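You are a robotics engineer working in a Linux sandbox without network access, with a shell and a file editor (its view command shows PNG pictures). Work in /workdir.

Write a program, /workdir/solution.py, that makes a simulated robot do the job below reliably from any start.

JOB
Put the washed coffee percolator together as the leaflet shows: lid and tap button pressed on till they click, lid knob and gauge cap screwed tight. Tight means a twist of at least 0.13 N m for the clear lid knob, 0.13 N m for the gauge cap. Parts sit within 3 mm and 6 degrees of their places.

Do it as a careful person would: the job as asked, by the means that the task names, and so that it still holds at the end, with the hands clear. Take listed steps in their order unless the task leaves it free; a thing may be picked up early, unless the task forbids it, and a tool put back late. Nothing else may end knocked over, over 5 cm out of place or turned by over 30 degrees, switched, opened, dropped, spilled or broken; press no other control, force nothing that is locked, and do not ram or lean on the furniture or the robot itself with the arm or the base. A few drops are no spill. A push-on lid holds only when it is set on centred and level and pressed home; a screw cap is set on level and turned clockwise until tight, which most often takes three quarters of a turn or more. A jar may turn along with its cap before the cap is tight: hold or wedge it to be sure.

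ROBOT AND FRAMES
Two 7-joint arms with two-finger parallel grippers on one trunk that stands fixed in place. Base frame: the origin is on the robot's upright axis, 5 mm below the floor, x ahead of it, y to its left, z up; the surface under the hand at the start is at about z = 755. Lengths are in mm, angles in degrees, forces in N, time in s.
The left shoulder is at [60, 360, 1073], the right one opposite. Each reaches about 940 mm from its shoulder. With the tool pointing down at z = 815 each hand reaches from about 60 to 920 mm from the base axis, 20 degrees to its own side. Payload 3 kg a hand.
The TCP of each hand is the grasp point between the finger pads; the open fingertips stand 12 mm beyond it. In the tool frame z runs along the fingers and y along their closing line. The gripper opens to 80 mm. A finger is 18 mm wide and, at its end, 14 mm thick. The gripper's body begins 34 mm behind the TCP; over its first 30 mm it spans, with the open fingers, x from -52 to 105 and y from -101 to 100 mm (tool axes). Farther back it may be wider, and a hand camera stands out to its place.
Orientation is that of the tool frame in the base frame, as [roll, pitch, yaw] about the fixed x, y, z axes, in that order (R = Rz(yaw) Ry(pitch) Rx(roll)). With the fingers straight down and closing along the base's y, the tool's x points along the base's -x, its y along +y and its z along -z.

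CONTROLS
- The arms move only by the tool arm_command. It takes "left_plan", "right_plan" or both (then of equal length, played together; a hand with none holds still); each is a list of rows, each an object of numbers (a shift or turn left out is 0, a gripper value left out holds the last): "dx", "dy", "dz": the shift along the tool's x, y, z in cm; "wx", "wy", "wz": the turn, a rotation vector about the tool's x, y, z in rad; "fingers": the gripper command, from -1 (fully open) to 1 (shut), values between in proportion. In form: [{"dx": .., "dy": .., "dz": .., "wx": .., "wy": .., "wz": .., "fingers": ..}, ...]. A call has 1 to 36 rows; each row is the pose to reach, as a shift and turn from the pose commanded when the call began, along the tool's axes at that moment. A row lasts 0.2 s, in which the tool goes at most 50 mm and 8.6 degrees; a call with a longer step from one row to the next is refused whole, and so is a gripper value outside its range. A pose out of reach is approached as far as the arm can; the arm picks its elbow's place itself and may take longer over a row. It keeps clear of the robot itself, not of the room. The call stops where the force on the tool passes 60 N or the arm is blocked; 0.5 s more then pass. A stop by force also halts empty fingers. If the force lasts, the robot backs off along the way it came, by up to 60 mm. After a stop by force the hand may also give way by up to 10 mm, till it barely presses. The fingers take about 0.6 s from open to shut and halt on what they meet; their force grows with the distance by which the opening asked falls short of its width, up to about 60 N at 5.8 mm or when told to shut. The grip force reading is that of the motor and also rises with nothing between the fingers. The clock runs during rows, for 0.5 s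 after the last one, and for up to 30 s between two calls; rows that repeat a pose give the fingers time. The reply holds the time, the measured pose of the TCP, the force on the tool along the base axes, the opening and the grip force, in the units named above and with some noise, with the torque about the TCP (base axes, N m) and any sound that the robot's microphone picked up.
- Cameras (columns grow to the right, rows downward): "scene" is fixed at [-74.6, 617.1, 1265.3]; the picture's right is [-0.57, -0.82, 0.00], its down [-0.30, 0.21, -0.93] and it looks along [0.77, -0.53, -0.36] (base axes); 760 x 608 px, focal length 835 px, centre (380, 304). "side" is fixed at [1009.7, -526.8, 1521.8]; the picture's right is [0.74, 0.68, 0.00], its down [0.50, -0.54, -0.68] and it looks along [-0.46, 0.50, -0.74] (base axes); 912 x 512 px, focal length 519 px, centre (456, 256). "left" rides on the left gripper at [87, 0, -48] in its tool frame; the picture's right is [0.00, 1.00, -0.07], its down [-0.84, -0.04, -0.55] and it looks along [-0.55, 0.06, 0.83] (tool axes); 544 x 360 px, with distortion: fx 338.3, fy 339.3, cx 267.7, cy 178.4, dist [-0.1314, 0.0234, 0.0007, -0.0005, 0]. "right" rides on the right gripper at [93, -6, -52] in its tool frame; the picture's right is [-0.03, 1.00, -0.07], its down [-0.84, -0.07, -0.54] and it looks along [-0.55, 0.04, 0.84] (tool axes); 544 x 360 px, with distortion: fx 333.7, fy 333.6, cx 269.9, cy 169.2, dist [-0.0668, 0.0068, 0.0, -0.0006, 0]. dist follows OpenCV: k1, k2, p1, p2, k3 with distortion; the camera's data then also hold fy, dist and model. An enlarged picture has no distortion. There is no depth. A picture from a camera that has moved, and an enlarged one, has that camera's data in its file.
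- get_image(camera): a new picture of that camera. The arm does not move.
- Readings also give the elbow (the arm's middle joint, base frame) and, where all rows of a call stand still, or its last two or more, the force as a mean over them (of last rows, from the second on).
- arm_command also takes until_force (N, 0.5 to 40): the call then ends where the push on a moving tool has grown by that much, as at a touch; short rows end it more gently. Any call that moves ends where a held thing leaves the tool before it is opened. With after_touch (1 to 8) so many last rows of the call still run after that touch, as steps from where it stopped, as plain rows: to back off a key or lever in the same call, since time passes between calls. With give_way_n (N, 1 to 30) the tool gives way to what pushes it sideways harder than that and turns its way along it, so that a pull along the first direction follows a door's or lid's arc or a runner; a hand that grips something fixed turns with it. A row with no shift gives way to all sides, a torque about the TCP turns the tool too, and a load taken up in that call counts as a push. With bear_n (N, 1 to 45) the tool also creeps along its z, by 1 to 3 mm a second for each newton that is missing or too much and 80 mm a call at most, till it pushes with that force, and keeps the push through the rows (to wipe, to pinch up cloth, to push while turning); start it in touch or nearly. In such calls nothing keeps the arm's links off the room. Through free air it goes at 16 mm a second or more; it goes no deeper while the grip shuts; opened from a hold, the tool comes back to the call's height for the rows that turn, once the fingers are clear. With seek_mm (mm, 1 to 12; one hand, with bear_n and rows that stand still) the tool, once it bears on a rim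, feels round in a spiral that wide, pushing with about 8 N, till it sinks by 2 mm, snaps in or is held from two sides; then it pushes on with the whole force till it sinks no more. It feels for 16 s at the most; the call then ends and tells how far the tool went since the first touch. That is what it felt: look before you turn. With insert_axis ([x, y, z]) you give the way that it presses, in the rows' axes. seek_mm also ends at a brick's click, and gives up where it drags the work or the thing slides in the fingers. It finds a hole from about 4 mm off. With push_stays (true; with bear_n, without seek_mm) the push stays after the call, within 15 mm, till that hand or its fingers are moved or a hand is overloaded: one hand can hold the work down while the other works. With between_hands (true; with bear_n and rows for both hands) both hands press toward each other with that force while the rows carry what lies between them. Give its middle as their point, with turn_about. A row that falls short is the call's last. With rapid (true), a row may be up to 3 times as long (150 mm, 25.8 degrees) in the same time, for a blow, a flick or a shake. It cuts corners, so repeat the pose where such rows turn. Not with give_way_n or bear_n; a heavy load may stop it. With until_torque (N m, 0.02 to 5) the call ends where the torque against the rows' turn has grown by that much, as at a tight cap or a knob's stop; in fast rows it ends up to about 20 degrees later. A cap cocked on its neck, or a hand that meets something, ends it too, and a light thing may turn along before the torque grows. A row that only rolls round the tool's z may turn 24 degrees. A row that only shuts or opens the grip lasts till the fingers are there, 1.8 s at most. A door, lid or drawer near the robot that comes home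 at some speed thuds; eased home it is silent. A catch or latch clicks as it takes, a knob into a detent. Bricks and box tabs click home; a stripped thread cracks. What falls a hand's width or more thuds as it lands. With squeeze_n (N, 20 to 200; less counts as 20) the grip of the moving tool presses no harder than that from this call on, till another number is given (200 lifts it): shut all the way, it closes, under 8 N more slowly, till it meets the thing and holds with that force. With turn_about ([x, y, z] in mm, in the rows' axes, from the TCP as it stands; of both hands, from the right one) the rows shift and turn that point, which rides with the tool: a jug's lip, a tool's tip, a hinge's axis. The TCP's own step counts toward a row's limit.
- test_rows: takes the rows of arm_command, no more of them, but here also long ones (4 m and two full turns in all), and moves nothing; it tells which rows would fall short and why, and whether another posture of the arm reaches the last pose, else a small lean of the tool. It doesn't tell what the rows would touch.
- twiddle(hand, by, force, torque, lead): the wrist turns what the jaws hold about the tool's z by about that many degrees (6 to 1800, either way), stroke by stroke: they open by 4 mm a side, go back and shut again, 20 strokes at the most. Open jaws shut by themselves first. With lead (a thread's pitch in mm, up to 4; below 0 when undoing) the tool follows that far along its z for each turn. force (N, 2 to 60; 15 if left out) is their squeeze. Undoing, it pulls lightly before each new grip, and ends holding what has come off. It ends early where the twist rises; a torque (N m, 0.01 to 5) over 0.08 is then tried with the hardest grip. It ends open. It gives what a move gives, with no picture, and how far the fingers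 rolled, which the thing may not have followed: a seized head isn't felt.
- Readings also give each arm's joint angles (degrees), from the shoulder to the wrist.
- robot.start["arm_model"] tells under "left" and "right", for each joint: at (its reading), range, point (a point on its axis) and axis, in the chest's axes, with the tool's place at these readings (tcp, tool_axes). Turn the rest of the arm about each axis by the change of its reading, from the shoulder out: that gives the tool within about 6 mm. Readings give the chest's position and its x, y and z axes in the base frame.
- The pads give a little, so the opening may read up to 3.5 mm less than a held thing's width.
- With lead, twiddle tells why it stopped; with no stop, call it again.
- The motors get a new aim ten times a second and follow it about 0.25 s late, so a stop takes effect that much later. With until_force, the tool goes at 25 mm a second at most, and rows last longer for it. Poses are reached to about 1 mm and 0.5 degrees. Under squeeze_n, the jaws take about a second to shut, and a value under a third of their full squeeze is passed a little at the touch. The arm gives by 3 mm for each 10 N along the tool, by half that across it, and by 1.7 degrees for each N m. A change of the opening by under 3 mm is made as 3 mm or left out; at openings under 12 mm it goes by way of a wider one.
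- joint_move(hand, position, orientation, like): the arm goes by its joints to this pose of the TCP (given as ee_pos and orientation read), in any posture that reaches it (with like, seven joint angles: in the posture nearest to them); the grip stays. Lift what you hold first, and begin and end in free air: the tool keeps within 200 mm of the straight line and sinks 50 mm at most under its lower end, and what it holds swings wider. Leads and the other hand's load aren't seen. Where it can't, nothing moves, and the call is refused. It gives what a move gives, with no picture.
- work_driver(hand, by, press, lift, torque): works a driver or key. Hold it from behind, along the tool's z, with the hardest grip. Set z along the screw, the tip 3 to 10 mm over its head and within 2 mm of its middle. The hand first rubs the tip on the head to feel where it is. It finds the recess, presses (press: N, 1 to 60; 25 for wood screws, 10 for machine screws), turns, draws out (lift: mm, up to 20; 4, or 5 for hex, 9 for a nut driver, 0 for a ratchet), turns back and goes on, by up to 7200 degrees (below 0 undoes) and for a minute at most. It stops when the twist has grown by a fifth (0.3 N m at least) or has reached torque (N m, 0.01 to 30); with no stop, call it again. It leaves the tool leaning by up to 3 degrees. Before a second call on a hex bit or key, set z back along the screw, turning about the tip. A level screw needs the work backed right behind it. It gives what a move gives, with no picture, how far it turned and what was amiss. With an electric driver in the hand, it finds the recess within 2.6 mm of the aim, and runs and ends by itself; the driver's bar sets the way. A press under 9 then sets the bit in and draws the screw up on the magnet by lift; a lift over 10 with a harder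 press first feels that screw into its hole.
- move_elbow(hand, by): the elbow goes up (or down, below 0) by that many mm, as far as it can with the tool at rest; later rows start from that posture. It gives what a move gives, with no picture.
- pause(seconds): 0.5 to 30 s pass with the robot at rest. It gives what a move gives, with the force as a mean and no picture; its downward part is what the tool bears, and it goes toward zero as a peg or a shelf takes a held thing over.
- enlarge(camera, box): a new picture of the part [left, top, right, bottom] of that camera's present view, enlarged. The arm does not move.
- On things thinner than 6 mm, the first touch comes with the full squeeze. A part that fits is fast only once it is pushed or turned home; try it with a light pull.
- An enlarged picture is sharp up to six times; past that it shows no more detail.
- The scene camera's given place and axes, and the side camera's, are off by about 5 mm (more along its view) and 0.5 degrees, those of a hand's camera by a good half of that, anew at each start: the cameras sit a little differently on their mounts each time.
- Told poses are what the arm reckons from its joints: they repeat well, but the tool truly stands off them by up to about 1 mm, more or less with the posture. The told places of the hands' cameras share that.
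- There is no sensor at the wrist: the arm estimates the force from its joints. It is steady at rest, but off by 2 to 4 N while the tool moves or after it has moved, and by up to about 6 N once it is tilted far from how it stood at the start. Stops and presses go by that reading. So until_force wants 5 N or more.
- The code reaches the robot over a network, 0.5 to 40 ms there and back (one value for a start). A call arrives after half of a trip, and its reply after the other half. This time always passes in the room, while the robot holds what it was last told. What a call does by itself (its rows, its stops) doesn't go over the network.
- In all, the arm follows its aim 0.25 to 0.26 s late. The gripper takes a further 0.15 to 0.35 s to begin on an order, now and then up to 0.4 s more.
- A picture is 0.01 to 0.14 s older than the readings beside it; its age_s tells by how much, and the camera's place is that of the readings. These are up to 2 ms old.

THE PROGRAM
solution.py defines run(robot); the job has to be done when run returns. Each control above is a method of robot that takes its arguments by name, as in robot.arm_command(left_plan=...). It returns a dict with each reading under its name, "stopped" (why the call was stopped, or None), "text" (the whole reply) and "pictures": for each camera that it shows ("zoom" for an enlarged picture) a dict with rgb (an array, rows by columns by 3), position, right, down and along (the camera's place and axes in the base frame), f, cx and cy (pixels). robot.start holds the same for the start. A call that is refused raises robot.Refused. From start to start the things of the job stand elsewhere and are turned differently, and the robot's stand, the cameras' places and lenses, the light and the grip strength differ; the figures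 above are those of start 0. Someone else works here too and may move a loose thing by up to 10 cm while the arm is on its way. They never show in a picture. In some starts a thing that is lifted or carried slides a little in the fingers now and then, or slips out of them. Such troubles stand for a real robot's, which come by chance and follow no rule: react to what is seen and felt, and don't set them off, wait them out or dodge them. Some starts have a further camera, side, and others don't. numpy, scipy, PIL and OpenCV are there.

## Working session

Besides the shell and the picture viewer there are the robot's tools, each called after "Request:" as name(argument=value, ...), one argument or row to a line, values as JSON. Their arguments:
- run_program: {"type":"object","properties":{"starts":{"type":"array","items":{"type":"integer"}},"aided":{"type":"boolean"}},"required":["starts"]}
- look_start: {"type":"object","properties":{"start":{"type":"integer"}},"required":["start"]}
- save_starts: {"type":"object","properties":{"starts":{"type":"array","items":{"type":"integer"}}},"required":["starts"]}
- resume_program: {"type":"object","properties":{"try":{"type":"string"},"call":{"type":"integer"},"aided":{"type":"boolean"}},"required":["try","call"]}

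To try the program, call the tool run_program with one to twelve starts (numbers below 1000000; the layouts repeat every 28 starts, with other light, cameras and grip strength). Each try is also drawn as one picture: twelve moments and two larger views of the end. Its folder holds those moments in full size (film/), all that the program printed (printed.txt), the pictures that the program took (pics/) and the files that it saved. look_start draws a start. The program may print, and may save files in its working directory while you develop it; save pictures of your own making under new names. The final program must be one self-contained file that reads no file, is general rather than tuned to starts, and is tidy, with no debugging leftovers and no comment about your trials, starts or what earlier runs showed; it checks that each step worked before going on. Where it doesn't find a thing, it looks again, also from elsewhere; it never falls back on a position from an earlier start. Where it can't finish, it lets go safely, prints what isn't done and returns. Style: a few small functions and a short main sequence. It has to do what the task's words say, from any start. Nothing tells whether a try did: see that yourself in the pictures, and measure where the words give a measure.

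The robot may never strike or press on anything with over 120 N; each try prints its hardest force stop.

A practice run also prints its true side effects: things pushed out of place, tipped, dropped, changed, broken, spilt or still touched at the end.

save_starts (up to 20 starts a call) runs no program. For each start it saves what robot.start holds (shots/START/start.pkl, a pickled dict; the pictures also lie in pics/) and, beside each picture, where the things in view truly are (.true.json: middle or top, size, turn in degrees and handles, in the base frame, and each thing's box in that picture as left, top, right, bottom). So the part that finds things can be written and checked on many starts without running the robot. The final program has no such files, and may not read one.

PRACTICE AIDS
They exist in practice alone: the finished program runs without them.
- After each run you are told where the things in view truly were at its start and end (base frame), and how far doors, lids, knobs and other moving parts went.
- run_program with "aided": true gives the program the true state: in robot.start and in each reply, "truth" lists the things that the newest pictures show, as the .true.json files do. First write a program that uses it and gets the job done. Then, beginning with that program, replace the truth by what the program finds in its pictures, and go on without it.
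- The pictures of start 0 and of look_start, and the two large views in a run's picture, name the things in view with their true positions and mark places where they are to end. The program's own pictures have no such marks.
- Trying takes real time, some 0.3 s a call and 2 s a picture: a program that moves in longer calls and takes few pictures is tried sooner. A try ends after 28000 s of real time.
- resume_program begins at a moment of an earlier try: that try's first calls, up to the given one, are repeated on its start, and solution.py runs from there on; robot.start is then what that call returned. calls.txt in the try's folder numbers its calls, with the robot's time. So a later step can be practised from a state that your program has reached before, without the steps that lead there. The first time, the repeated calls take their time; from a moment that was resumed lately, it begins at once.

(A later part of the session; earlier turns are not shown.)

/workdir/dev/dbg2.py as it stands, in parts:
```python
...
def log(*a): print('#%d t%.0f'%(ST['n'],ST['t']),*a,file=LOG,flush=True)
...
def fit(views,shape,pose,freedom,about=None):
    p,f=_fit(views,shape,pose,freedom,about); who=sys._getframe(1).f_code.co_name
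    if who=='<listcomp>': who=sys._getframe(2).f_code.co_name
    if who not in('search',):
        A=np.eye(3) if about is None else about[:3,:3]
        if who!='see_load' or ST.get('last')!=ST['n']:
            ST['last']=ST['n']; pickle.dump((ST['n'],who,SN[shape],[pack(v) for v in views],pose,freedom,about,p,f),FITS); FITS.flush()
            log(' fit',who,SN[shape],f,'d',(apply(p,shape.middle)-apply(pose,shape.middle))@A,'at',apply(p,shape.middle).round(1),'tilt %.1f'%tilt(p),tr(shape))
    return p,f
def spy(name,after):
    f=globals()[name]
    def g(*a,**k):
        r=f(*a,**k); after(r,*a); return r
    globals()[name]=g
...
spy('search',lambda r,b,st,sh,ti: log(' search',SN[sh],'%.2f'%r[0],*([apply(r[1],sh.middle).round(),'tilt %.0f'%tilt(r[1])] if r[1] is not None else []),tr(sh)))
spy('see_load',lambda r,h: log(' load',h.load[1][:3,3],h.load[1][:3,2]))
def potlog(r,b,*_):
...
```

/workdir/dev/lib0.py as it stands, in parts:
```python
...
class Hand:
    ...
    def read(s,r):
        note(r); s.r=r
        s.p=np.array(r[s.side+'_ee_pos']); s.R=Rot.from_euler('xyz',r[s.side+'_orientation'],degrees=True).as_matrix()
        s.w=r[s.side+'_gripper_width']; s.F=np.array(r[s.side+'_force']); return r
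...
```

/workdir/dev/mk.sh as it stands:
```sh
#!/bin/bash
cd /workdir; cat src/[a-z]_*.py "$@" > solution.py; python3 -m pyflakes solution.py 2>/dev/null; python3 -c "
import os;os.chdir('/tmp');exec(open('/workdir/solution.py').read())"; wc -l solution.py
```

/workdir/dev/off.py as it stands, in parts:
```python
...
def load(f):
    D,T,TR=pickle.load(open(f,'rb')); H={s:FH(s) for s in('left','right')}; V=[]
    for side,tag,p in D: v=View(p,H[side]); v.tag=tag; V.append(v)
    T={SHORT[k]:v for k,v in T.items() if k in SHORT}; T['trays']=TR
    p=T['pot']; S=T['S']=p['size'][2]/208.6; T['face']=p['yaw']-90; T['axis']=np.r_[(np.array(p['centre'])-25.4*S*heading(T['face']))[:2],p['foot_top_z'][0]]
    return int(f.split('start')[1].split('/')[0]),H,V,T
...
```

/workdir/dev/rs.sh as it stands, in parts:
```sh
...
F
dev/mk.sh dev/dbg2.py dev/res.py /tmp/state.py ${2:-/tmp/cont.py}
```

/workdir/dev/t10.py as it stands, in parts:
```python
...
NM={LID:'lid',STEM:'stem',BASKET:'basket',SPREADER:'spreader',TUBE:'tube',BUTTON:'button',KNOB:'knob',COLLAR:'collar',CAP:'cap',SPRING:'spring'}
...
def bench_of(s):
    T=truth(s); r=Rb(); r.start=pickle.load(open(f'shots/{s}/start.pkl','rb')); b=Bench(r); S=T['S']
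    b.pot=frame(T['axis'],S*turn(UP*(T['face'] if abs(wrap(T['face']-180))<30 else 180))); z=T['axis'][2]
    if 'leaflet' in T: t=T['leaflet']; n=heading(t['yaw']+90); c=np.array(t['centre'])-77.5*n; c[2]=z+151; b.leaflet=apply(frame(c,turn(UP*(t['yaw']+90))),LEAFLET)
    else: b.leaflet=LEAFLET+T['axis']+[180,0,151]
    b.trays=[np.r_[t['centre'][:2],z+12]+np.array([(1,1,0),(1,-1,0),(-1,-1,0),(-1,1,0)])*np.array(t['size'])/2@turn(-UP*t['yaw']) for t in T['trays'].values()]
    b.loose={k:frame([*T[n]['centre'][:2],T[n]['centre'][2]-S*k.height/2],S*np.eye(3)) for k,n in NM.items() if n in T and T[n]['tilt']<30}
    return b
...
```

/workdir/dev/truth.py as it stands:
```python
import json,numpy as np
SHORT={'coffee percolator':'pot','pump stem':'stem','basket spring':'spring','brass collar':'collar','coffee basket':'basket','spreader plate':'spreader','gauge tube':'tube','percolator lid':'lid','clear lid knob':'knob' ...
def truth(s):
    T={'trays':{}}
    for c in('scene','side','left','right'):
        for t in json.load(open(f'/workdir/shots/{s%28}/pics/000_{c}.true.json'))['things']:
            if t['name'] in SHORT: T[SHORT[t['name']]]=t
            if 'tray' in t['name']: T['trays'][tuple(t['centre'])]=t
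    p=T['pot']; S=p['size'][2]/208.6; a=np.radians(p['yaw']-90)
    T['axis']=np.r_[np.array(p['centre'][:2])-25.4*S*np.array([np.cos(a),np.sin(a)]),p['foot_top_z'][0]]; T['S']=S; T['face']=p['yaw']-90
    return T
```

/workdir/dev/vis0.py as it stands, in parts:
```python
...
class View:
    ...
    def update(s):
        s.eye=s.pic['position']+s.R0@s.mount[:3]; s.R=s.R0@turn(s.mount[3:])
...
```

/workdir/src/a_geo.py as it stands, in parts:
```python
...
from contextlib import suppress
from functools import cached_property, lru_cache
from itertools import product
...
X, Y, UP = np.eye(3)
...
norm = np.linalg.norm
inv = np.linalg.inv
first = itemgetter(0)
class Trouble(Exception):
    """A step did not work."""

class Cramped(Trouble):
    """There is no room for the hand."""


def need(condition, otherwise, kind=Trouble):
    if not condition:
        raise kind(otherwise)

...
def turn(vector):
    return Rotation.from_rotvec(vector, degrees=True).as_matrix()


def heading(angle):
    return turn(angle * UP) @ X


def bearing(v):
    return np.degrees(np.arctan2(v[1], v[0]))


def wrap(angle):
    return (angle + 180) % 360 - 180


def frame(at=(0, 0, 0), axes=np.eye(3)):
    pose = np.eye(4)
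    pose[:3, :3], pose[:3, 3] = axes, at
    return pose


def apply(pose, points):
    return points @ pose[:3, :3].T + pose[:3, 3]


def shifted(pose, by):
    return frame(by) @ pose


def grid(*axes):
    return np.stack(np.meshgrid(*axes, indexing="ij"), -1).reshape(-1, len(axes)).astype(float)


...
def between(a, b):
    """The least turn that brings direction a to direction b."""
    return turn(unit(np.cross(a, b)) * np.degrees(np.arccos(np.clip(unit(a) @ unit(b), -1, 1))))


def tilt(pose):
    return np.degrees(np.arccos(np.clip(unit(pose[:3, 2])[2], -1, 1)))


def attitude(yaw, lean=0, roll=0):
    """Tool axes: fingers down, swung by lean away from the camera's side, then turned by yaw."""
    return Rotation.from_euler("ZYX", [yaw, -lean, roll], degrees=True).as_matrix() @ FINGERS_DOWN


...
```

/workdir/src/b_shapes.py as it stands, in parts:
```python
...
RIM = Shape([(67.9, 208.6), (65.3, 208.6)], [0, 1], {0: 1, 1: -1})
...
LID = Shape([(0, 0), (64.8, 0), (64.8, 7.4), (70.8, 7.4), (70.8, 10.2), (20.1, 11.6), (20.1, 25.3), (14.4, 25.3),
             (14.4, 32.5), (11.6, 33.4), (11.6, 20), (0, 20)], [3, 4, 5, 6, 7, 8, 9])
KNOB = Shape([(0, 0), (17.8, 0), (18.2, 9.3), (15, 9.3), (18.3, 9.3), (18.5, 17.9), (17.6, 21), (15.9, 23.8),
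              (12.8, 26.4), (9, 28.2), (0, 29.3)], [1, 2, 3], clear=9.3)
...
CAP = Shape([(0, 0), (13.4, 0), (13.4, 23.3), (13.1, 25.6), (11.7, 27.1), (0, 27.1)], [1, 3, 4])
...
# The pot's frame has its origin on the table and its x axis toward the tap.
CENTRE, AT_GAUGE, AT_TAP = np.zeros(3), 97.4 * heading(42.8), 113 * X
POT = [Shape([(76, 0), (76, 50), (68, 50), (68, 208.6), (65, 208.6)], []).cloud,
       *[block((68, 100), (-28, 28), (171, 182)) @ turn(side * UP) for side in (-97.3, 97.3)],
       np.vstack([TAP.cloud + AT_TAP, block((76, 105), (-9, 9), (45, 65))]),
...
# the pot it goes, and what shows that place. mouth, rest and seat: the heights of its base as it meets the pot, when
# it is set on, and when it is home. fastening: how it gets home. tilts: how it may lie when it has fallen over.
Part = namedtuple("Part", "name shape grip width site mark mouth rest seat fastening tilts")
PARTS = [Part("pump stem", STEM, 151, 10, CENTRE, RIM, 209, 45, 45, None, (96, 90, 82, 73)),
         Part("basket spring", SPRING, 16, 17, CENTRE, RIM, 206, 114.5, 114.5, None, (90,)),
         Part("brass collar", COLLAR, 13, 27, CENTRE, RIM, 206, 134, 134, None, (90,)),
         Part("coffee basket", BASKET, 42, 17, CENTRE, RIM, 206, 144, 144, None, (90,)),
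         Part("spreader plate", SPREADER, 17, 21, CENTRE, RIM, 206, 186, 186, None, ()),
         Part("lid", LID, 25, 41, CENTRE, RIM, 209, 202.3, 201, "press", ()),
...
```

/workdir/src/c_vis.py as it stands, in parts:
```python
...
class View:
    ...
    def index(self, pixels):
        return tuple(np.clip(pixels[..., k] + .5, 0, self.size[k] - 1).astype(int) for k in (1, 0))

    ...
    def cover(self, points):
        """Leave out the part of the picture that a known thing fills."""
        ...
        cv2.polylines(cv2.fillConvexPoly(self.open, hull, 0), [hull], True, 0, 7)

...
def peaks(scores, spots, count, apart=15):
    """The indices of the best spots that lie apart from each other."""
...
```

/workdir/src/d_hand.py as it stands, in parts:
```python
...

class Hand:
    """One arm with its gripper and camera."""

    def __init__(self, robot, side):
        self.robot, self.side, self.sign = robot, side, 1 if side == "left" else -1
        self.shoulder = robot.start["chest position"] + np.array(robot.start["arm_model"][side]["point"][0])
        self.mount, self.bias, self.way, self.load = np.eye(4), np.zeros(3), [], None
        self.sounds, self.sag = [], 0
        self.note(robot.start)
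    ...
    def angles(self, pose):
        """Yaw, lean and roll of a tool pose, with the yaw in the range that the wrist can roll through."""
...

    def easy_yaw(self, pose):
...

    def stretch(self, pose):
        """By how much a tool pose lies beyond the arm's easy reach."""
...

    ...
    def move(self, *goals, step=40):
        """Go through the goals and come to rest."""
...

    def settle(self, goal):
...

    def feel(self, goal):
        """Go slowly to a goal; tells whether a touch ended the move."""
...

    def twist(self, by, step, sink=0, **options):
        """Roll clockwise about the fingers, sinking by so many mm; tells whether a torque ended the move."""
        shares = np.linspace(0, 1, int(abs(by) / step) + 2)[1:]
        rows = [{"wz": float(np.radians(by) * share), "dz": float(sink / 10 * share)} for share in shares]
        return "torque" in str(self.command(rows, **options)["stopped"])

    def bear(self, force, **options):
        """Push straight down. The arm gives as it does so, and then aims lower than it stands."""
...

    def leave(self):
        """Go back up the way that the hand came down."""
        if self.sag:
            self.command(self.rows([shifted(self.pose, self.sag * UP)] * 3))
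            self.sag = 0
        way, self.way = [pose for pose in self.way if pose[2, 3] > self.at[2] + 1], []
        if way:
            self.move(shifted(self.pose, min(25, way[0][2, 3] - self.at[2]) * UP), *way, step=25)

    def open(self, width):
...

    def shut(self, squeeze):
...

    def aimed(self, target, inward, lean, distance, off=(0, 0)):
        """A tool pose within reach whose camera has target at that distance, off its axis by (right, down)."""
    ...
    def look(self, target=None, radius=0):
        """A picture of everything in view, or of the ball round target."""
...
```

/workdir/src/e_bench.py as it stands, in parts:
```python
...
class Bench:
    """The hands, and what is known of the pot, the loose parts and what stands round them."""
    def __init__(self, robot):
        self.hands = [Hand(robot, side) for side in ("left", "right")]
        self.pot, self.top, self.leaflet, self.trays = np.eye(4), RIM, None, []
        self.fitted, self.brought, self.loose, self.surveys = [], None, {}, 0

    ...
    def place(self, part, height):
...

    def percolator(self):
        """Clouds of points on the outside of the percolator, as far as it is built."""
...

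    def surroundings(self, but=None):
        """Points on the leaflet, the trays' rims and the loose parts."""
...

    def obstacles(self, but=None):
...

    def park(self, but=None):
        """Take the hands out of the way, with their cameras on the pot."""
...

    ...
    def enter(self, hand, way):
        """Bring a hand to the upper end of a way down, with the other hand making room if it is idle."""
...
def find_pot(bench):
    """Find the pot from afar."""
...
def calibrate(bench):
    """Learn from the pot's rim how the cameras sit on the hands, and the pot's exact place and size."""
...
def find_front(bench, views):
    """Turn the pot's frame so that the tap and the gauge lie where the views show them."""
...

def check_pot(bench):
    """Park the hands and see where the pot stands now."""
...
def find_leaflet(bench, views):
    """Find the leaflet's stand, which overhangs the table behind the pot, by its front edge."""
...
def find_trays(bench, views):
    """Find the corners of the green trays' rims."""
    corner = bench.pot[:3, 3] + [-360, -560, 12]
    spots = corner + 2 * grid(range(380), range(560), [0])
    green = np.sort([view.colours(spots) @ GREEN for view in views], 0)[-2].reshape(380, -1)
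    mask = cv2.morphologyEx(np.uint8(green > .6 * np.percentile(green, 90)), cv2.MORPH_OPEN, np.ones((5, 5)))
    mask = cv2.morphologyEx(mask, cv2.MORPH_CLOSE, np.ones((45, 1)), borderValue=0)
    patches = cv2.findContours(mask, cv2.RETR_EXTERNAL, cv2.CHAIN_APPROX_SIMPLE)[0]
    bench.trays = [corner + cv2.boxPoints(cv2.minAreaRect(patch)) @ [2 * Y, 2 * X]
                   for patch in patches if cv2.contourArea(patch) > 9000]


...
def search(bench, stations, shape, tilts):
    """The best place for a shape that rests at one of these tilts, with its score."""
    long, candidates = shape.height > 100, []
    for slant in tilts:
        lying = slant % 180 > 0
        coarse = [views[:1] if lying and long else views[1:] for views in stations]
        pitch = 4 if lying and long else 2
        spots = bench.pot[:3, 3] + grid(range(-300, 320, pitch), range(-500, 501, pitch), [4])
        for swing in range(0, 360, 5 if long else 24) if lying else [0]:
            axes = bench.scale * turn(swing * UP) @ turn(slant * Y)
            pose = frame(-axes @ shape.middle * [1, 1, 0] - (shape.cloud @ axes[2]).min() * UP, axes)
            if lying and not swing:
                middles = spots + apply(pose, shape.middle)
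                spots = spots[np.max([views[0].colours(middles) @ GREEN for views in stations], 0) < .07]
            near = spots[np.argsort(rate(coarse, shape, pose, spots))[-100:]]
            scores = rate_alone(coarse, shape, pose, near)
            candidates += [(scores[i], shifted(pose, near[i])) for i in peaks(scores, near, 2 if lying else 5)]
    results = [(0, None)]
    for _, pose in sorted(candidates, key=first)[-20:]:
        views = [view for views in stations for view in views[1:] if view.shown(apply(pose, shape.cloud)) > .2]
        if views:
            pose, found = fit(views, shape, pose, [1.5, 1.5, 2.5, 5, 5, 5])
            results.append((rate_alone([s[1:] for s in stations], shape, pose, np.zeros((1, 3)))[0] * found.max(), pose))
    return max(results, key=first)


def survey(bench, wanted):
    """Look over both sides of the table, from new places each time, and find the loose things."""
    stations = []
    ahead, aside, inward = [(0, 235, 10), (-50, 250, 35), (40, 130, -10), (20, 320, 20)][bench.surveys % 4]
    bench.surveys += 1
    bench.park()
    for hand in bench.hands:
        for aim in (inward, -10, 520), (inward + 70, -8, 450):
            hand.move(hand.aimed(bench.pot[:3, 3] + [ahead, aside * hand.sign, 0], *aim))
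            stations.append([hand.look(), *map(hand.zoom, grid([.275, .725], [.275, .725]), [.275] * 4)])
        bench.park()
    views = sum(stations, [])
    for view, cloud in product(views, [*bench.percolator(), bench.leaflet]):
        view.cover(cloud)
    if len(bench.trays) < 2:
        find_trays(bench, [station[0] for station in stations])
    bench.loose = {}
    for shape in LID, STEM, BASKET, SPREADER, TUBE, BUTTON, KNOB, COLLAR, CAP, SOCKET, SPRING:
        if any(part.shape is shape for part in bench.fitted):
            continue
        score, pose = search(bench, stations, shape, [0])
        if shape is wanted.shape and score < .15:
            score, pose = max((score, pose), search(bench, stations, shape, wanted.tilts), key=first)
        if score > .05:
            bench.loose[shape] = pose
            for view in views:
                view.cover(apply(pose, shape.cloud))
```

```bash
cd /workdir; cat > src/f_plan.py <<'E'


# ------------------------------------------------------------------ planning

# Opposite corners of boxes in the tool frame: the gripper's body, camera, wrist and plug, and a shut finger.
GRIPPER = np.array([[(-52, -101, -100), (32, 101, -34)], [(32, -30, -100), (106, 30, -48)],
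                    [(-50, -50, -300), (50, 50, -100)], [(0, 0, -145), (75, 75, -105)]])
FINGER = np.array([[(-9.5, 0, -4), (9.5, 14, 12)], [(-10, 0, -34), (10, 22, -4)]])
SLOPES = np.array([(0, 0, 1), (-.25, 0, 1), (-.6, 0, 1), (0, .3, 1), (0, -.3, 1)])
PLAY, HOVER = 14, 30

# way: the tool's poses at the work, straight above it, and in free air. A risk under 1 is small.
Plan = namedtuple("Plan", "risk hand way")


def droop(lean):
    """How far below the grasp point the leaning fingertips reach."""
    return 12 * np.cos(np.radians(lean)) + 9.5 * abs(np.sin(np.radians(lean)))


def around(pose, held):
    """Tool poses all round a part's axis, with the part at pose and, in the tool's frame, at held."""
    return [pose @ frame(axes=turn(angle * UP)) @ inv(held) for angle in range(0, 360, 15)]


def grasps(bench, part, pose, lean):
    """Tool poses for taking a part, whether it stands, lies or is upside down."""
    shape = part.shape
    if 45 < tilt(pose) < 135:
        point = apply(pose, max(shape.height - 14, .6 * shape.height) * UP)
        point[2] = max(point[2] - 9, apply(pose, shape.cloud)[:, 2].min() + 1.5) + droop(lean)
        return [frame(point, attitude(bearing(pose[:3, 2]) + flip, lean)) for flip in (0, 180)]
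    if tilt(pose) > 90:
        pose = flipped(shape, pose)
    height = max(part.grip * bench.scale, droop(lean) + 1.5)
    return around(pose, inv(frame(height * UP, attitude(180, lean))) @ frame(axes=bench.scale * np.eye(3)))


def strain(hand, pose):
    """How near a tool pose comes to the arm's limits; about 1 at them."""
    yaw, lean, roll = hand.angles(pose)
    wound, crossed = (yaw - hand.easy_yaw(pose)) / 150, min(pose[1, 3] * hand.sign, 0) / 250
    return (np.exp(min(hand.stretch(pose) - 10, 99) / 6) + wound ** 10 + .1 * wound ** 2 + crossed ** 2
            + (lean / 50) ** 2 + (lean / 72) ** 12 + (roll / 30) ** 2)


def clearance(tool, lifts, points, opening):
    """For each lift of the tool, the gap between the gripper and the nearest of the points."""
    finger = FINGER + opening / 2 * Y
    boxes = np.float32(np.vstack([GRIPPER, finger, finger * [1, -1, 1]]))
    middles = np.float32((tool[:3, 3] + lifts) @ tool[:3, :3])[:, None] + boxes.mean(1)
    x, y, z = (abs(row - middles[..., k, None]) - np.ptp(boxes, axis=1)[:, k, None] / 2
               for k, row in enumerate(np.float32(tool[:3, :3].T @ points.T)))
    return np.maximum(np.maximum(x, y), z).min((1, 2), initial=99)


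def plan(bench, hand, tools, opening, load=None, rise=HOVER):
    """The safest of these tool poses, with a way from it straight up by rise and then on into free air.

    load is the shape and pose of a part that is in the fingers on that way.
    """
    shape, pose = load or (None, None)
    points = bench.obstacles(but=shape)
    points = points[norm((points - tools[0][:3, 3])[:, :2], axis=1) < 260]
    summit, plans = np.vstack(bench.percolator())[:, 2].max(), []
    for tool, slope in product(tools, SLOPES):
        belly = tool[2, 3] + (GRIPPER * tool[2, :3]).min(1).sum(1).min()
        lowest = min(belly - 25, tool[2, 3] - 37, apply(pose, shape.cloud)[:, 2].min() if load else np.inf)
        lifts = rise * UP + np.linspace(0, max(summit + 25 - lowest - rise, 2) * slope, 7)
        way = [tool, shifted(tool, lifts[0]), shifted(tool, lifts[-1])]
        risk = max(strain(hand, way[0]), strain(hand, way[2])) + .1 * norm(slope[:2])
        gaps = [belly - bench.pot[2, 3] - 3]
        if risk < 9:
            clear = clearance(tool, np.vstack([CENTRE, lifts]), points, opening)
            gaps += [clear[0], clear[1:].min()]
            if load:
                local, steps = apply(inv(pose), points) - shape.middle, lifts @ inv(pose)[:3, :3].T
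                x, y, z = np.float32(local.T)[:, None] - np.float32(steps.T)[..., None]
                gaps.append(np.maximum(np.hypot(x, y) - shape.radius, abs(z) - shape.height / 2).min())
        plans.append(Plan(risk + 1e4 * (risk >= 9) + np.exp(-np.clip(gaps, -20, None) / 4).sum(), hand, way))
    return min(plans, key=first)


def plan_insertion(bench, hand, load):
    """The way down to where a held part rests on the pot, or as far as the gripper has room."""
    part, held, _ = load
    pose, lifts = bench.place(part, part.rest - 3), grid([0], [0], np.arange(max(part.mouth - part.rest - 2, 1)))
    clear = clearance(pose @ inv(held), lifts, apply(bench.place(part, 0), part.mark.cloud), part.width)
    short = lifts[np.flatnonzero(clear < (6 if part.mark is RIM else 1)).max(initial=0)]
    pose = shifted(pose, short)
    rise = bench.place(part, part.mouth + 15)[2, 3] - pose[2, 3]
    return plan(bench, hand, around(pose, held), part.width + PLAY, (part.shape, pose), rise)


def plan_setting_down(bench, hand, load):
    """The way down to a free place on a tray.

    A part that lies is turned so that it is easy to take next time; one that is upside down is laid on its side.
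    """
    part, held, taken = load
    yaw, lean, _ = hand.angles(taken @ inv(held))
    shares = grid(*[np.linspace(.15, .85, 22)] * 2)
    spots = np.vstack([a + shares @ [b - a, d - a] for a, b, _, d in bench.trays]) - 7 * UP
    room = KDTree(bench.obstacles(but=part.shape)[:, :2]).query(spots[:, :2])[0]
    room = np.minimum(room, norm(spots - taken[:3, 3], axis=1) / 2)
    plans = []
    for spot in spots[peaks(room - 50 * ((spots[:, 1] - bench.pot[1, 3]) * hand.sign < 0), spots, 4, 50)]:
        if tilt(taken) < 45:
            pose = frame(spot, bench.pot[:3, :3])
            tools = around(pose, held)
        else:
            axes = attitude(yaw, lean + 70 * (tilt(taken) > 135))
            axes = turn((hand.easy_yaw(frame(spot)) - 95 * hand.sign - bearing(axes @ held[:3, 2])) * UP) @ axes
            cloud = apply(frame(axes=axes) @ held, part.shape.cloud)
            tools = [frame(spot - [*cloud.mean(0)[:2], cloud[:, 2].min()], axes)]
            pose = tools[0] @ held
        plans.append(plan(bench, hand, tools, part.width + PLAY, (part.shape, pose), 12))
    return min(plans, key=first)


def plan_pick(bench, part, plan_next):
    """The hand and the grasp that are safest both for picking a part and for what follows."""
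    pose, picks, plans = bench.loose[part.shape], [], []
    leans = (0, 12, 23, 29, 35) if tilt(pose) < 45 else (-45, -37, -25, 0, 24) if tilt(pose) < 135 else [-45]
    for hand, lean in product(bench.hands, leans):
        tools = grasps(bench, part, pose, lean)
        picks += [plan(bench, hand, group, part.width + PLAY, (part.shape, pose))
                  for group in ([tools] if len(tools) > 2 else zip(tools))]
    for risk, hand, way in sorted(picks, key=first):
        if not plans or risk < min(map(first, plans)):
            plans.append(Plan(risk + plan_next(bench, hand, Load(part, inv(way[0]) @ pose, pose)).risk, hand, way))
    return min(plans, key=first)


def plan_pot_shift(bench, part):
    """The shift that takes the pot farthest from a part, while it stays clear of all else and between the trays."""
    table = cv2.convexHull(np.float32(np.vstack(bench.trays)[:, :2]))
    others, skin = KDTree(bench.surroundings()), np.vstack(bench.percolator())[::5]

    def merit(shift):
        at = bench.pot[:3, 3] + shift
        gap = min(others.query(skin + shift)[0].min(), cv2.pointPolygonTest(table, at[:2].tolist(), True) - 65, 15)
        return norm(at - bench.loose[part.shape][:3, 3]) + 10 * gap

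    return max((length * heading(angle) for length in (40, 70, 100) for angle in range(0, 360, 15)), key=merit)
E
cat > src/g_work.py <<'E'


# ------------------------------------------------------------------ handling

def close_up(hand, shape, pose):
    return hand.look(apply(pose, shape.middle), max(55, shape.radius + 20))


def take_hold(bench, hand, way, part, pose):
    """Come down on a part, looking for it on the way, and grip it."""
    hand.open(part.width + PLAY)
    bench.enter(hand, way)
    climb, views = (way[2] - way[1])[:3, 3], []
    for height in 65, 0:
        hand.move(shifted(way[1], climb * min(1, height / climb[2])), step=30)
        views.append(close_up(hand, part.shape, pose))
    seen, found = fit_resting(views, part.shape, pose, 3)
    need(found.mean() > .3 and found[-1] > .25, f"the {part.name} is not where it was seen")
    tool = seen @ inv(pose) @ way[0]
    hand.move(shifted(tool, (HOVER - 3) * UP))
    hand.reach(tool, part.name)
    hand.shut(45 if tilt(pose) < 45 else 60)
    need(abs(hand.width + 1.5 - part.width) < 5, f"the fingers missed the {part.name}")
    held = inv(hand.pose) @ seen
    return Load(part, shifted(held, -held[1, 3] * Y), seen)


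def see_load(hand):
    """See how the part sits in the fingers now. The clear knob does not show against every background."""
    part, held, _ = hand.load
    need(hand.width > part.width - 7, f"the {part.name} slipped out")
    views = [close_up(hand, part.shape, hand.pose @ held)]
    swung = [hand.pose @ frame(axes=turn(angle * Y)) @ held for angle in (0, -5, 5, -10, 10)]
    fits = [fit(views, part.shape, start, [2, .3, 3, .5, 2], about=hand.pose) for start in swung]
    pose, found = fits[np.argmax([found[0] + .05 * (k == 0) for k, (_, found) in enumerate(fits)])]
    need(found[0] > .2 or part.shape is KNOB, f"the {part.name} has shifted in the fingers")
    if found[0] > .35:
        hand.load = hand.load._replace(held=inv(hand.pose) @ pose)


def pick(bench, part, planned):
    """Take a loose part and lift it into free air."""
    risk, hand, way = planned
    need(risk < 15, f"the {part.name} cannot be reached safely")
    hand.load = take_hold(bench, hand, way, part, bench.loose[part.shape])
    del bench.loose[part.shape]
    hand.move(shifted(hand.pose, 20 * UP), step=10)
    see_load(hand)
    hand.leave()
    return hand


def upright_at(hand, base):
    """The tool pose at which the part in the fingers stands upright on the point base."""
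    pose = hand.pose @ hand.load.held
    return frame(base, between(pose[:3, 2], UP)) @ frame(-pose[:3, 3]) @ hand.pose


def release(hand):
    hand.load = None
    if hand.width > .5:
        hand.open(hand.width + 12)
    hand.leave()


def set_down(bench, hand):
    """Put the part in the fingers on a tray."""
    way = plan_setting_down(bench, hand, hand.load).way
    bench.enter(hand, way)
    hand.move(way[1], step=30)
    hand.feel(shifted(way[0], -2 * UP))
    bench.loose[hand.load.part.shape] = way[0] @ hand.load.held
    release(hand)


def insert(bench, hand):
    """Put the part in the fingers on or into the pot."""
    part, way = hand.load.part, plan_insertion(bench, hand, hand.load).way
    end = (way[0] @ hand.load.held)[2, 3]
    bench.enter(hand, way)
    bench.brought, hand.sounds, bench.other(hand).sounds = part, [], []
    for nudge in 0, 0, 1.5, -1.5:
        hand.move(way[1], step=30)
        see_load(hand)
        site = bench.place(part, 0)
        view = close_up(hand, part.mark, site)
        view.cover(apply(hand.pose @ hand.load.held, part.shape.cloud))
        site, found = fit([view], part.mark, site, [1.5, 1.5, 0])
        need(found[0] > .25, f"the place for the {part.name} does not show")
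        aim = site[:3, 3] * [1, 1, 0] + nudge * heading(hand.angles(hand.pose)[0])
        hand.settle(upright_at(hand, aim + bench.place(part, part.mouth + 5)[2, 3] * UP))
        goal = upright_at(hand, aim + end * UP)
        hand.feel(shifted(goal, max(0, way[0][2, 3] - 3 - goal[2, 3]) * UP))
        if (hand.pose @ hand.load.held)[2, 3] < end + 6:
            return release(hand)
    raise Trouble(f"the {part.name} does not go on")


def carry_pot(bench, angle, shift):
    """Lift the open pot a little by its rim, turn and shift it, and set it down."""
    path = [shifted(bench.pot @ frame(axes=turn(share * angle * UP)), share * shift) @ inv(bench.pot)
            for share in np.linspace(0, 1, 16)]
    plans = []
    for hand, side, lean in product(bench.hands, (-1, 1), (0, 20)):
        held = inv(frame(apply(bench.pot, 203 * UP) + 66.6 * bench.scale * side * Y, attitude(0, lean))) @ bench.pot
        for tool in sorted(around(bench.pot, held), key=lambda tool: sum(strain(hand, p @ tool) for p in path))[:3]:
            start, end = (plan(bench, hand, [step @ tool], 24) for step in (path[0], shifted(path[-1], -shift)))
            plans.append((start.risk + end.risk + max(strain(hand, p @ tool) for p in path), hand, start.way, end.way))
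    _, hand, way, way_back = min(plans, key=first)
    hand.open(24)
    bench.enter(hand, way)
    hand.reach(way[0], "pot's rim")
    hand.shut(60)
    hand.way = [shifted(pose, shift) for pose in way_back]
    hand.move(*[shifted(step @ way[0], 8 * UP) for step in path])
    hand.feel(path[-1] @ way[0])
    bench.pot = path[-1] @ bench.pot
    release(hand)
    check_pot(bench)


def face_pot(bench):
    """Turn the open pot, in short arcs, till its tap faces the robot."""
    for _ in range(5):
        off = wrap(180 - bearing(bench.pot[:3, 0]))
        if abs(off) > 30 and bench.top is RIM:
            carry_pot(bench, np.clip(off, -85, 85), CENTRE)


def move_aside(bench, part):
    set_down(bench, pick(bench, part, plan_pick(bench, part, plan_setting_down)))


def remedies(bench, part):
    """What would make a part easier to take, each with the risk that remains: to move it, a neighbour or the pot."""
    pose = bench.loose[part.shape]

    def risk(**changes):
        trial = copy(bench)
        vars(trial).update(changes)
        return plan_pick(trial, part, plan_insertion if tilt(pose) < 45 else plan_setting_down).risk + len(changes)

    if tilt(pose) > 45:
        yield risk(), partial(move_aside, bench, part)
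    for other in PARTS:
        if other.shape in bench.loose and 0 < norm((bench.loose[other.shape] - pose)[:3, 3]) < 180:
            rest = {shape: at for shape, at in bench.loose.items() if shape is not other.shape}
            yield risk(loose=rest) + plan_pick(bench, other, plan_setting_down).risk, partial(move_aside, bench, other)
    if bench.top is RIM:
        shift = plan_pot_shift(bench, part)
        yield risk(pot=shifted(bench.pot, shift)), partial(carry_pot, bench, 0, shift)


def fetch(bench, part):
    """Bring a loose part to its place, making room first where that helps."""
    for _ in range(4):
        planned = plan_pick(bench, part, plan_insertion)
        options = list(remedies(bench, part)) if planned.risk > 5 else []
        if not options or min(map(first, options)) > planned.risk - 1:
            break
        min(options, key=first)[1]()
    insert(bench, pick(bench, part, planned))


# ------------------------------------------------------------------ fastening

TIGHT = .13


def hold_lid(bench, hand):
    """Bear on the lid with shut fingers, from the hand's side, so that it cannot turn with the knob."""
    point = apply(bench.pot, 220 * UP) + 58 * bench.scale * heading(105 * hand.sign)
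    way = plan(bench, hand, [frame(point, attitude(-75 * hand.sign, 66))], 0).way
    hand.shut(40)
    bench.enter(hand, way)
    hand.reach(shifted(way[0], 8 * UP), "lid")
    need(hand.feel(shifted(way[0], -8 * UP)), "the lid is not felt in its place")
    hand.bear(25, push_stays=True)


def hold_handle(bench, hand):
    """Hold the pot by the handle on the hand's side, so that it cannot turn or tip."""
    point = apply(bench.pot, 92 * heading(-HANDLE * hand.sign) + 177 * UP)
    tools = [frame(point, attitude(bearing(bench.pot[:3, 3] - point), lean)) for lean in (52, 60)]
    way = plan(bench, hand, tools, 74).way
    hand.open(74)
    bench.enter(hand, way)
    hand.move(way[1], step=30)
    hand.reach(way[0], "pot's handle")
    hand.shut(45)
    need(hand.width > 40, "the fingers missed the pot's handle")


def screw(hand, stroke):
    """Turn what the fingers hold, stroke by stroke, till it bears well over the twist asked.

    A stroke that is stopped springs back, so the last bit is turned in small steps, whose twists are measured.
    """
    idle, start = [hand.torque], hand.angles(hand.pose)[0]
    for _ in range(1800 // stroke):
        stopped = hand.twist(stroke, 15, stroke * .007, until_torque=.35)
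        idle.append(hand.torque)
        twists = []
        while stopped and (len(twists) < 5 or len(twists) < 8 and sum(twists[-3:]) > 3 * TIGHT):
            hand.twist(4, 5)
            twists.append(hand.torque - np.median(idle))
            if sum(twists[-3:]) > 7 * TIGHT:
                return
        hand.open(hand.width + 11)
        hand.twist(hand.angles(hand.pose)[0] - start, 22)
        idle.append(hand.torque)
        hand.shut(45)
    raise Trouble("the thread does not get tight")


def fasten(bench, part):
    """Press or screw home a part that has been set on, while the other hand steadies the pot."""
    pose, stroke, plans = bench.place(part, part.rest), {KNOB: 90, CAP: 56}.get(part.shape, 0), []
    for hand in bench.hands[part.shape is CAP:]:
        tools = [tool for lean in (0, 23, 34) for tool in grasps(bench, part, pose, lean)]
        if stroke:
            yaw = -105 * hand.sign if part.shape is KNOB else bearing((bench.pot - pose)[:3, 3])
            tools = [frame(tools[0][:3, 3], attitude(yaw + stroke / 2))]
        plans.append(plan(bench, hand, tools, part.width + PLAY))
    _, hand, way = min(plans, key=first)
    helper = bench.other(hand)
    if part.shape is not LID:
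        (hold_lid if part.shape is KNOB else hold_handle)(bench, helper)
    bench.brought = None
    bench.brought = take_hold(bench, hand, way, part, pose).part
    if stroke:
        screw(hand, stroke)
    else:
        hand.bear(45)
    release(hand)
    bench.park(but=helper)
    release(helper)
    need(stroke or re.search("snap|click", " ".join(hand.sounds + helper.sounds)), f"the {part.name} did not click")


# ------------------------------------------------------------------ the job

def shows_at(bench, part, height):
    """Whether a part is seen in its place at that height, by one hand's camera or else the other's."""
    pose = bench.place(part, height)
    middle = apply(pose, part.shape.middle)
    for hand in sorted(bench.hands, key=lambda hand: norm(hand.at - middle)):
        bench.park(but=hand)
        hand.move(hand.aimed(middle, 30, *((-10, 250) if part.mark is RIM else (5, 450 - height))))
        seen, found = fit([close_up(hand, part.shape, pose)], part.shape, pose, [1, 1, 2])
        if found[0] > .3 and norm(seen[:3, 3] - pose[:3, 3]) < 5:
            return True
    return False


def mount(bench, part, attempt):
    """One attempt at a step of the leaflet."""
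    check_pot(bench)
    perhaps_there = bench.brought is part or attempt % 3 == 2
    if not (perhaps_there and any(shows_at(bench, part, height) for height in {part.rest, part.seat})):
        if attempt or part.shape not in bench.loose:
            survey(bench, part)
        need(part.shape in bench.loose, f"the {part.name} is not to be seen")
        face_pot(bench)
        fetch(bench, part)
    if part.fastened:
        check_pot(bench)
        fasten(bench, part)
        check_pot(bench)
    need(shows_at(bench, part, part.seat), f"the {part.name} does not show in its place")
    bench.fitted.append(part)


def size_up(bench, _attempt):
    views = find_pot(bench) + calibrate(bench)
    find_front(bench, views)
    find_leaflet(bench, views)
    bench.middle = bench.pot[:3, 3]


def let_go(bench):
    """Put down what the hands carry, and take them off the work, the upper one first."""
    for hand in sorted(bench.hands, key=lambda hand: -hand.at[2]):
        with suppress(Trouble):
            if hand.load and hand.width > 4:
                hand.leave()
                set_down(bench, hand)
        with suppress(Trouble):
            release(hand)
            bench.park(but=bench.other(hand))


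def persist(bench, step, *arguments):
    """Do a step, and after trouble let go and try again. Tells whether it worked."""
    for attempt in range(8):
        try:
            step(bench, *arguments, attempt)
            return True
        except Trouble as trouble:
            print(f"Trouble: {trouble}")
            let_go(bench)
    return False


def run(robot):
    bench = Bench(robot)
    if persist(bench, size_up) and all(persist(bench, mount, part) for part in PARTS):
        print("The percolator is put together.")
    else:
        print("Not done:", ", ".join(part.name for part in PARTS[len(bench.fitted):]))
    let_go(bench)
E
python3 - <<'E'
import sys; sys.path.insert(0,'dev'); from sub import sub
sub('a','''class Cramped(Trouble):
    """There is no room for the hand."""


def need(condition, otherwise, kind=Trouble):
    if not condition:
        raise kind(otherwise)''','''def need(condition, otherwise):
    if not condition:
        raise Trouble(otherwise)''')
sub('a',"from functools import cached_property, lru_cache","from copy import copy\nfrom functools import cached_property, lru_cache, partial")
sub('a','''def attitude(''','''def flipped(shape, pose):
    """The pose turned end over end."""
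    return pose @ frame(2 * shape.middle, turn(180 * X))


def attitude(''')
s=open('src/b_shapes.py').read()
s=s.replace(", None, (",", False, (").replace('"press"','True').replace('"screw"','True').replace("seat fastening tilts","seat fastened tilts").replace("fastening: how it gets home. tilts: how it may lie when it has fallen over.","fastened: whether it is pressed or screwed home. tilts: how it may lie.")
s=s.replace("(-97.3, 97.3)","(-HANDLE, HANDLE)").replace("CENTRE, AT_GAUGE, AT_TAP = np.zeros(3), 97.4 * heading(42.8), 113 * X","CENTRE, AT_GAUGE, AT_TAP, HANDLE = np.zeros(3), 97.4 * heading(42.8), 113 * X, 97.3")
open('src/b_shapes.py','w').write(s)
open('src/c_vis.py','a').write('''

def fit_resting(views, shape, pose, spread):
    """Find a part near a pose: level, if it stands and does not show clearly better tilted."""
    seen, found = fit(views, shape, pose, [spread, spread, 2.5, 4, 4, 4])
    if not 45 < tilt(pose) < 135:
        middle, axis = apply(seen, shape.middle), seen[:3, 2]
        level = frame(middle, between(axis, axis * UP) @ seen[:3, :3]) @ frame(-shape.middle)
        level, shown = fit(views, shape, level, [spread, spread, 3])
        if shown.mean() > .9 * found.mean():
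            return level, shown
    return seen, found
''')
sub('d','''class Hand:''','''# A part in the fingers: its pose in the tool's frame, and the pose that it was taken from.
Load = namedtuple("Load", "part held taken")


class Hand:''')
sub('d','''    def twist(self''','''    def reach(self, goal, name):
        """Go slowly down to a goal that should be free; a first stop may be noise."""
        touched = self.feel(goal) and self.feel(goal)
        need(self.at[2] < goal[2, 3] + 3, f"something is in the way of the {name}")
        self.settle(shifted(goal, touched * (self.at[2] + 1 - goal[2, 3]) * UP))

    def twist(self''')
sub('d','''            self.move(shifted(self.pose, min(25, way[0][2, 3] - self.at[2]) * UP), *way, step=25)''','''            self.move(shifted(self.pose, min(25, way[0][2, 3] - self.at[2]) * UP), *way, step=30)''')
sub('d',"[pose for pose in self.way if","[pose for pose in self.way[1:] if")
sub('e',"pose, found = fit(views, shape, pose, [1.5, 1.5, 2.5, 5, 5, 5])","pose, found = fit_resting(views, shape, pose, 1.5)")
sub('e',"self.pot, self.top, self.leaflet, self.trays = np.eye(4), RIM, None, []","self.pot, self.top, self.middle, self.leaflet, self.trays = frame([650, 0, 755]), RIM, None, None, []")
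sub('e',"hand.aimed(bench.pot[:3, 3] + [ahead","hand.aimed(bench.middle + [ahead")
sub('e',"corner = bench.pot[:3, 3] + [-360","corner = bench.middle + [-360")
sub('e',"spots = bench.pot[:3, 3] + grid(range(-300, 320, pitch), range(-500, 501, pitch), [4])","spots = grid(*map(np.arange, low, high, [pitch] * 2), [bench.pot[2, 3] + 4])")
sub('e',"    long, candidates = shape.height > 100, []\n","    long, candidates, corners = shape.height > 100, [], np.vstack(bench.trays)[:, :2]\n    low, high = corners.min(0) - [60, 110], corners.max(0) + [70, 110]\n")
sub('e',"        find_trays(bench, [station[0] for station in stations])\n","        find_trays(bench, [station[0] for station in stations])\n        need(len(bench.trays) > 1, \"the trays are not to be seen\")\n")
s=open('dev/dbg2.py').read()
s=s.replace("if who=='<listcomp>': who=sys._getframe(2).f_code.co_name","if who in('<listcomp>','<dictcomp>','fit_resting'): who=sys._getframe(2).f_code.co_name")
s=s.replace("spy('see_load'","spy('carry_pot',lambda r,b,a,s: log(' carried pot',a,s))\nspy('see_load'")
open('dev/dbg2.py','w').write(s)
E
dev/mk.sh dev/dbg2.py; cat dev/t10.py
```

```text
1252 solution.py
# planner on true layouts
import sys,glob,pickle,time; sys.path.insert(0,'dev')
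for f in sorted(glob.glob('src/[a-z]_*.py')): exec(open(f).read())
from truth import truth
NM={LID:'lid',STEM:'stem',BASKET:'basket',SPREADER:'spreader',TUBE:'tube',BUTTON:'button',KNOB:'knob',COLLAR:'collar',CAP:'cap',SPRING:'spring'}
class Rb: pass
def bench_of(s):
    T=truth(s); r=Rb(); r.start=pickle.load(open(f'shots/{s}/start.pkl','rb')); b=Bench(r); S=T['S']
    b.pot=frame(T['axis'],S*turn(UP*(T['face'] if abs(wrap(T['face']-180))<30 else 180))); z=T['axis'][2]
    if 'leaflet' in T: t=T['leaflet']; n=heading(t['yaw']+90); c=np.array(t['centre'])-77.5*n; c[2]=z+151; b.leaflet=apply(frame(c,turn(UP*(t['yaw']+90))),LEAFLET)
    else: b.leaflet=LEAFLET+T['axis']+[180,0,151]
    b.trays=[np.r_[t['centre'][:2],z+12]+np.array([(1,1,0),(1,-1,0),(-1,-1,0),(-1,1,0)])*np.array(t['size'])/2@turn(-UP*t['yaw']) for t in T['trays'].values()]
    b.loose={k:frame([*T[n]['centre'][:2],T[n]['centre'][2]-S*k.height/2],S*np.eye(3)) for k,n in NM.items() if n in T and T[n]['tilt']<30}
    return b
if __name__=='__main__':
  for s in range(int(sys.argv[1]),28,2):
    b=bench_of(s); o=[]; t0=time.time()
    for part in PARTS:
        if part.shape in b.loose:
            pose=b.loose[part.shape]
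            try:
                p=plan_pick(b,part,[grasps(b,part,pose,l) for l in(0,12,23,34)],plan_insertion); q=plan_insertion(b,p.hand,part,inv(p.way[0])@pose)
                o.append('%s%2.0f %.1f/%.1f'%(p.hand.side[0],abs(p.hand.angles(p.way[0])[1]),p.risk-q.risk,q.risk))
            except Trouble: o.append('   FAIL    ')
            del b.loose[part.shape]
        else: o.append('     -     ')
        b.fitted.append(part)
    print('%2d'%s,'|'.join(o),'%.0fs'%(time.time()-t0),flush=True)
```

```bash
cd /workdir; python3 - <<'E'
s=open('dev/t10.py').read(); s=s[:s.index("if __name__")]+'''if __name__=='__main__':
  rng=np.random.default_rng(int(sys.argv[1])); mode=sys.argv[2]
  for s in map(int,sys.argv[3:]):
    b=bench_of(s); o=[]; t0=time.time()
    for part in PARTS:
        if part.shape in b.loose and (mode=='0' or int(mode) in part.tilts):
            pose=b.loose[part.shape]
            if mode!='0':
                ax=b.scale*turn(rng.uniform(0,360)*UP)@turn((part.tilts[0] if mode=='90' else 180)*Y)
                pose=b.loose[part.shape]=frame(pose[:3,3]-ax@part.shape.middle*[1,1,0]-(part.shape.cloud@ax[2]).min()*UP,ax)
            p=plan_pick(b,part,plan_insertion); held=inv(p.way[0])@pose; q=plan_insertion(b,p.hand,Load(part,held,pose))
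            o.append('%s%s%.0f %.1f/%.1f +%.0f'%(NM[part.shape][:4]+':' if mode!='0' else '',p.hand.side[0],p.hand.angles(p.way[0])[1],min(99,p.risk-q.risk),min(99,q.risk),(q.way[0]@held-b.place(part,part.rest-3))[2,3]))
            if mode!='0' and p.risk>5: o[-1]+=' SD%.1f'%plan_pick(b,part,plan_setting_down).risk
        b.loose.pop(part.shape,None); b.fitted.append(part)
    print('%2d'%s,'|'.join(o),'%.0fs'%(time.time()-t0),flush=True)
'''
open('dev/t10.py','w').write(s)
E
(python3 dev/t10.py 0 0 0 2 13 24; python3 dev/t10.py 0 180 0 2 13 24) > /tmp/a.txt 2>&1 & python3 dev/t10.py 0 90 0 2 13 20 24; wait; cat /tmp/a.txt
```

```text
 0 stem:l-25 3.4/3.1 +50 SD1.4|spri:l-37 2.5/1.9 +89|coll:l-25 99.0/16.3 +69 SD6.5|bask:l-25 0.3/2.6 +59|knob:r-25 99.0/2.3 +0 SD4.0|tube:r-37 1.1/1.5 +10|cap:r24 0.5/2.4 +0|butt:r24 0.3/2.3 +0 11s
 2 stem:l-37 1.6/1.7 +39|spri:l-25 63.4/14.6 +89 SD2.8|coll:l-25 17.0/35.1 +69 SD1.0|bask:l-25 0.3/3.8 +59|knob:r-25 4.3/2.7 +0 SD1.8|tube:r-0 0.6/99.0 +6 SD0.7|cap:r24 1.4/2.6 +0|butt:r-25 1.2/2.4 +1 9s
 0 l-0 0.0/0.0 +0|l-0 0.0/0.2 +50|l-0 0.4/0.2 +33|l-0 0.0/0.1 +0|l-0 0.0/0.0 +0|r-0 0.3/0.0 +0|r-0 0.2/0.2 +0|r-0 0.0/0.4 +1|r-0 0.0/0.1 +0|r29 0.4/0.8 +0 24s
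 2 l12 0.1/0.2 +0|l-0 0.3/0.2 +55|l12 0.1/0.3 +44|l-0 0.0/0.2 +0|l12 0.1/0.1 +0|r23 0.3/0.5 +0|l12 0.5/0.3 +0|r-0 0.0/0.6 +0|r-0 0.0/0.2 +0|r23 0.2/0.8 +0 18s
13 r29 0.3/0.9 +9|l-0 0.1/0.3 +52|l12 0.4/0.3 +42|r23 0.2/0.7 +14|r23 0.4/0.6 +0|l12 0.1/0.1 +0|l-0 0.0/0.3 +0|l-0 0.0/0.5 +1|l-0 0.0/0.2 +0|l23 0.2/0.7 +0 14s
24 l-0 0.0/0.2 +0|l-0 0.2/0.3 +53|l29 9.9/0.6 +54|l-0 0.0/0.2 +0|l12 0.4/0.1 +0|r-0 0.0/0.0 +0|r12 0.4/0.3 +0|r-0 0.0/0.4 +0|r-0 0.0/0.1 +0|r23 0.3/0.7 +0 20s
 0 knob:r-45 3.3/99.0 +0 SD4.6|cap:r-45 1.5/99.0 +13 SD1.8|butt:r-45 1.3/99.0 +6 SD4.4 2s
 2 knob:r-45 2.8/99.0 +0 SD4.7|cap:r-45 1.3/99.0 +13 SD3.8|butt:r-45 1.4/99.0 +6 SD1.8 1s
Traceback (most recent call last):
  File "/workdir/dev/t10.py", line 27, in <module>
    if mode!='0' and p.risk>5: o[-1]+=' SD%.1f'%plan_pick(b,part,plan_setting_down).risk
                                                ~~~~~~~~~^^^^^^^^^^^^^^^^^^^^^^^^^^
  File "<string>", line 131, in plan_pick
  File "<string>", line 103, in plan_setting_down
ValueError: need at least one array to concatenate<string>:71: UserWarning: Gimbal lock detected. Setting third angle to zero since it is not possible to uniquely determine all angles.
Traceback (most recent call last):
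  File "/workdir/dev/t10.py", line 27, in <module>
    if mode!='0' and p.risk>5: o[-1]+=' SD%.1f'%plan_pick(b,part,plan_setting_down).risk
                                                ~~~~~~~~~^^^^^^^^^^^^^^^^^^^^^^^^^^
  File "<string>", line 131, in plan_pick
  File "<string>", line 103, in plan_setting_down
ValueError: need at least one array to concatenate
```

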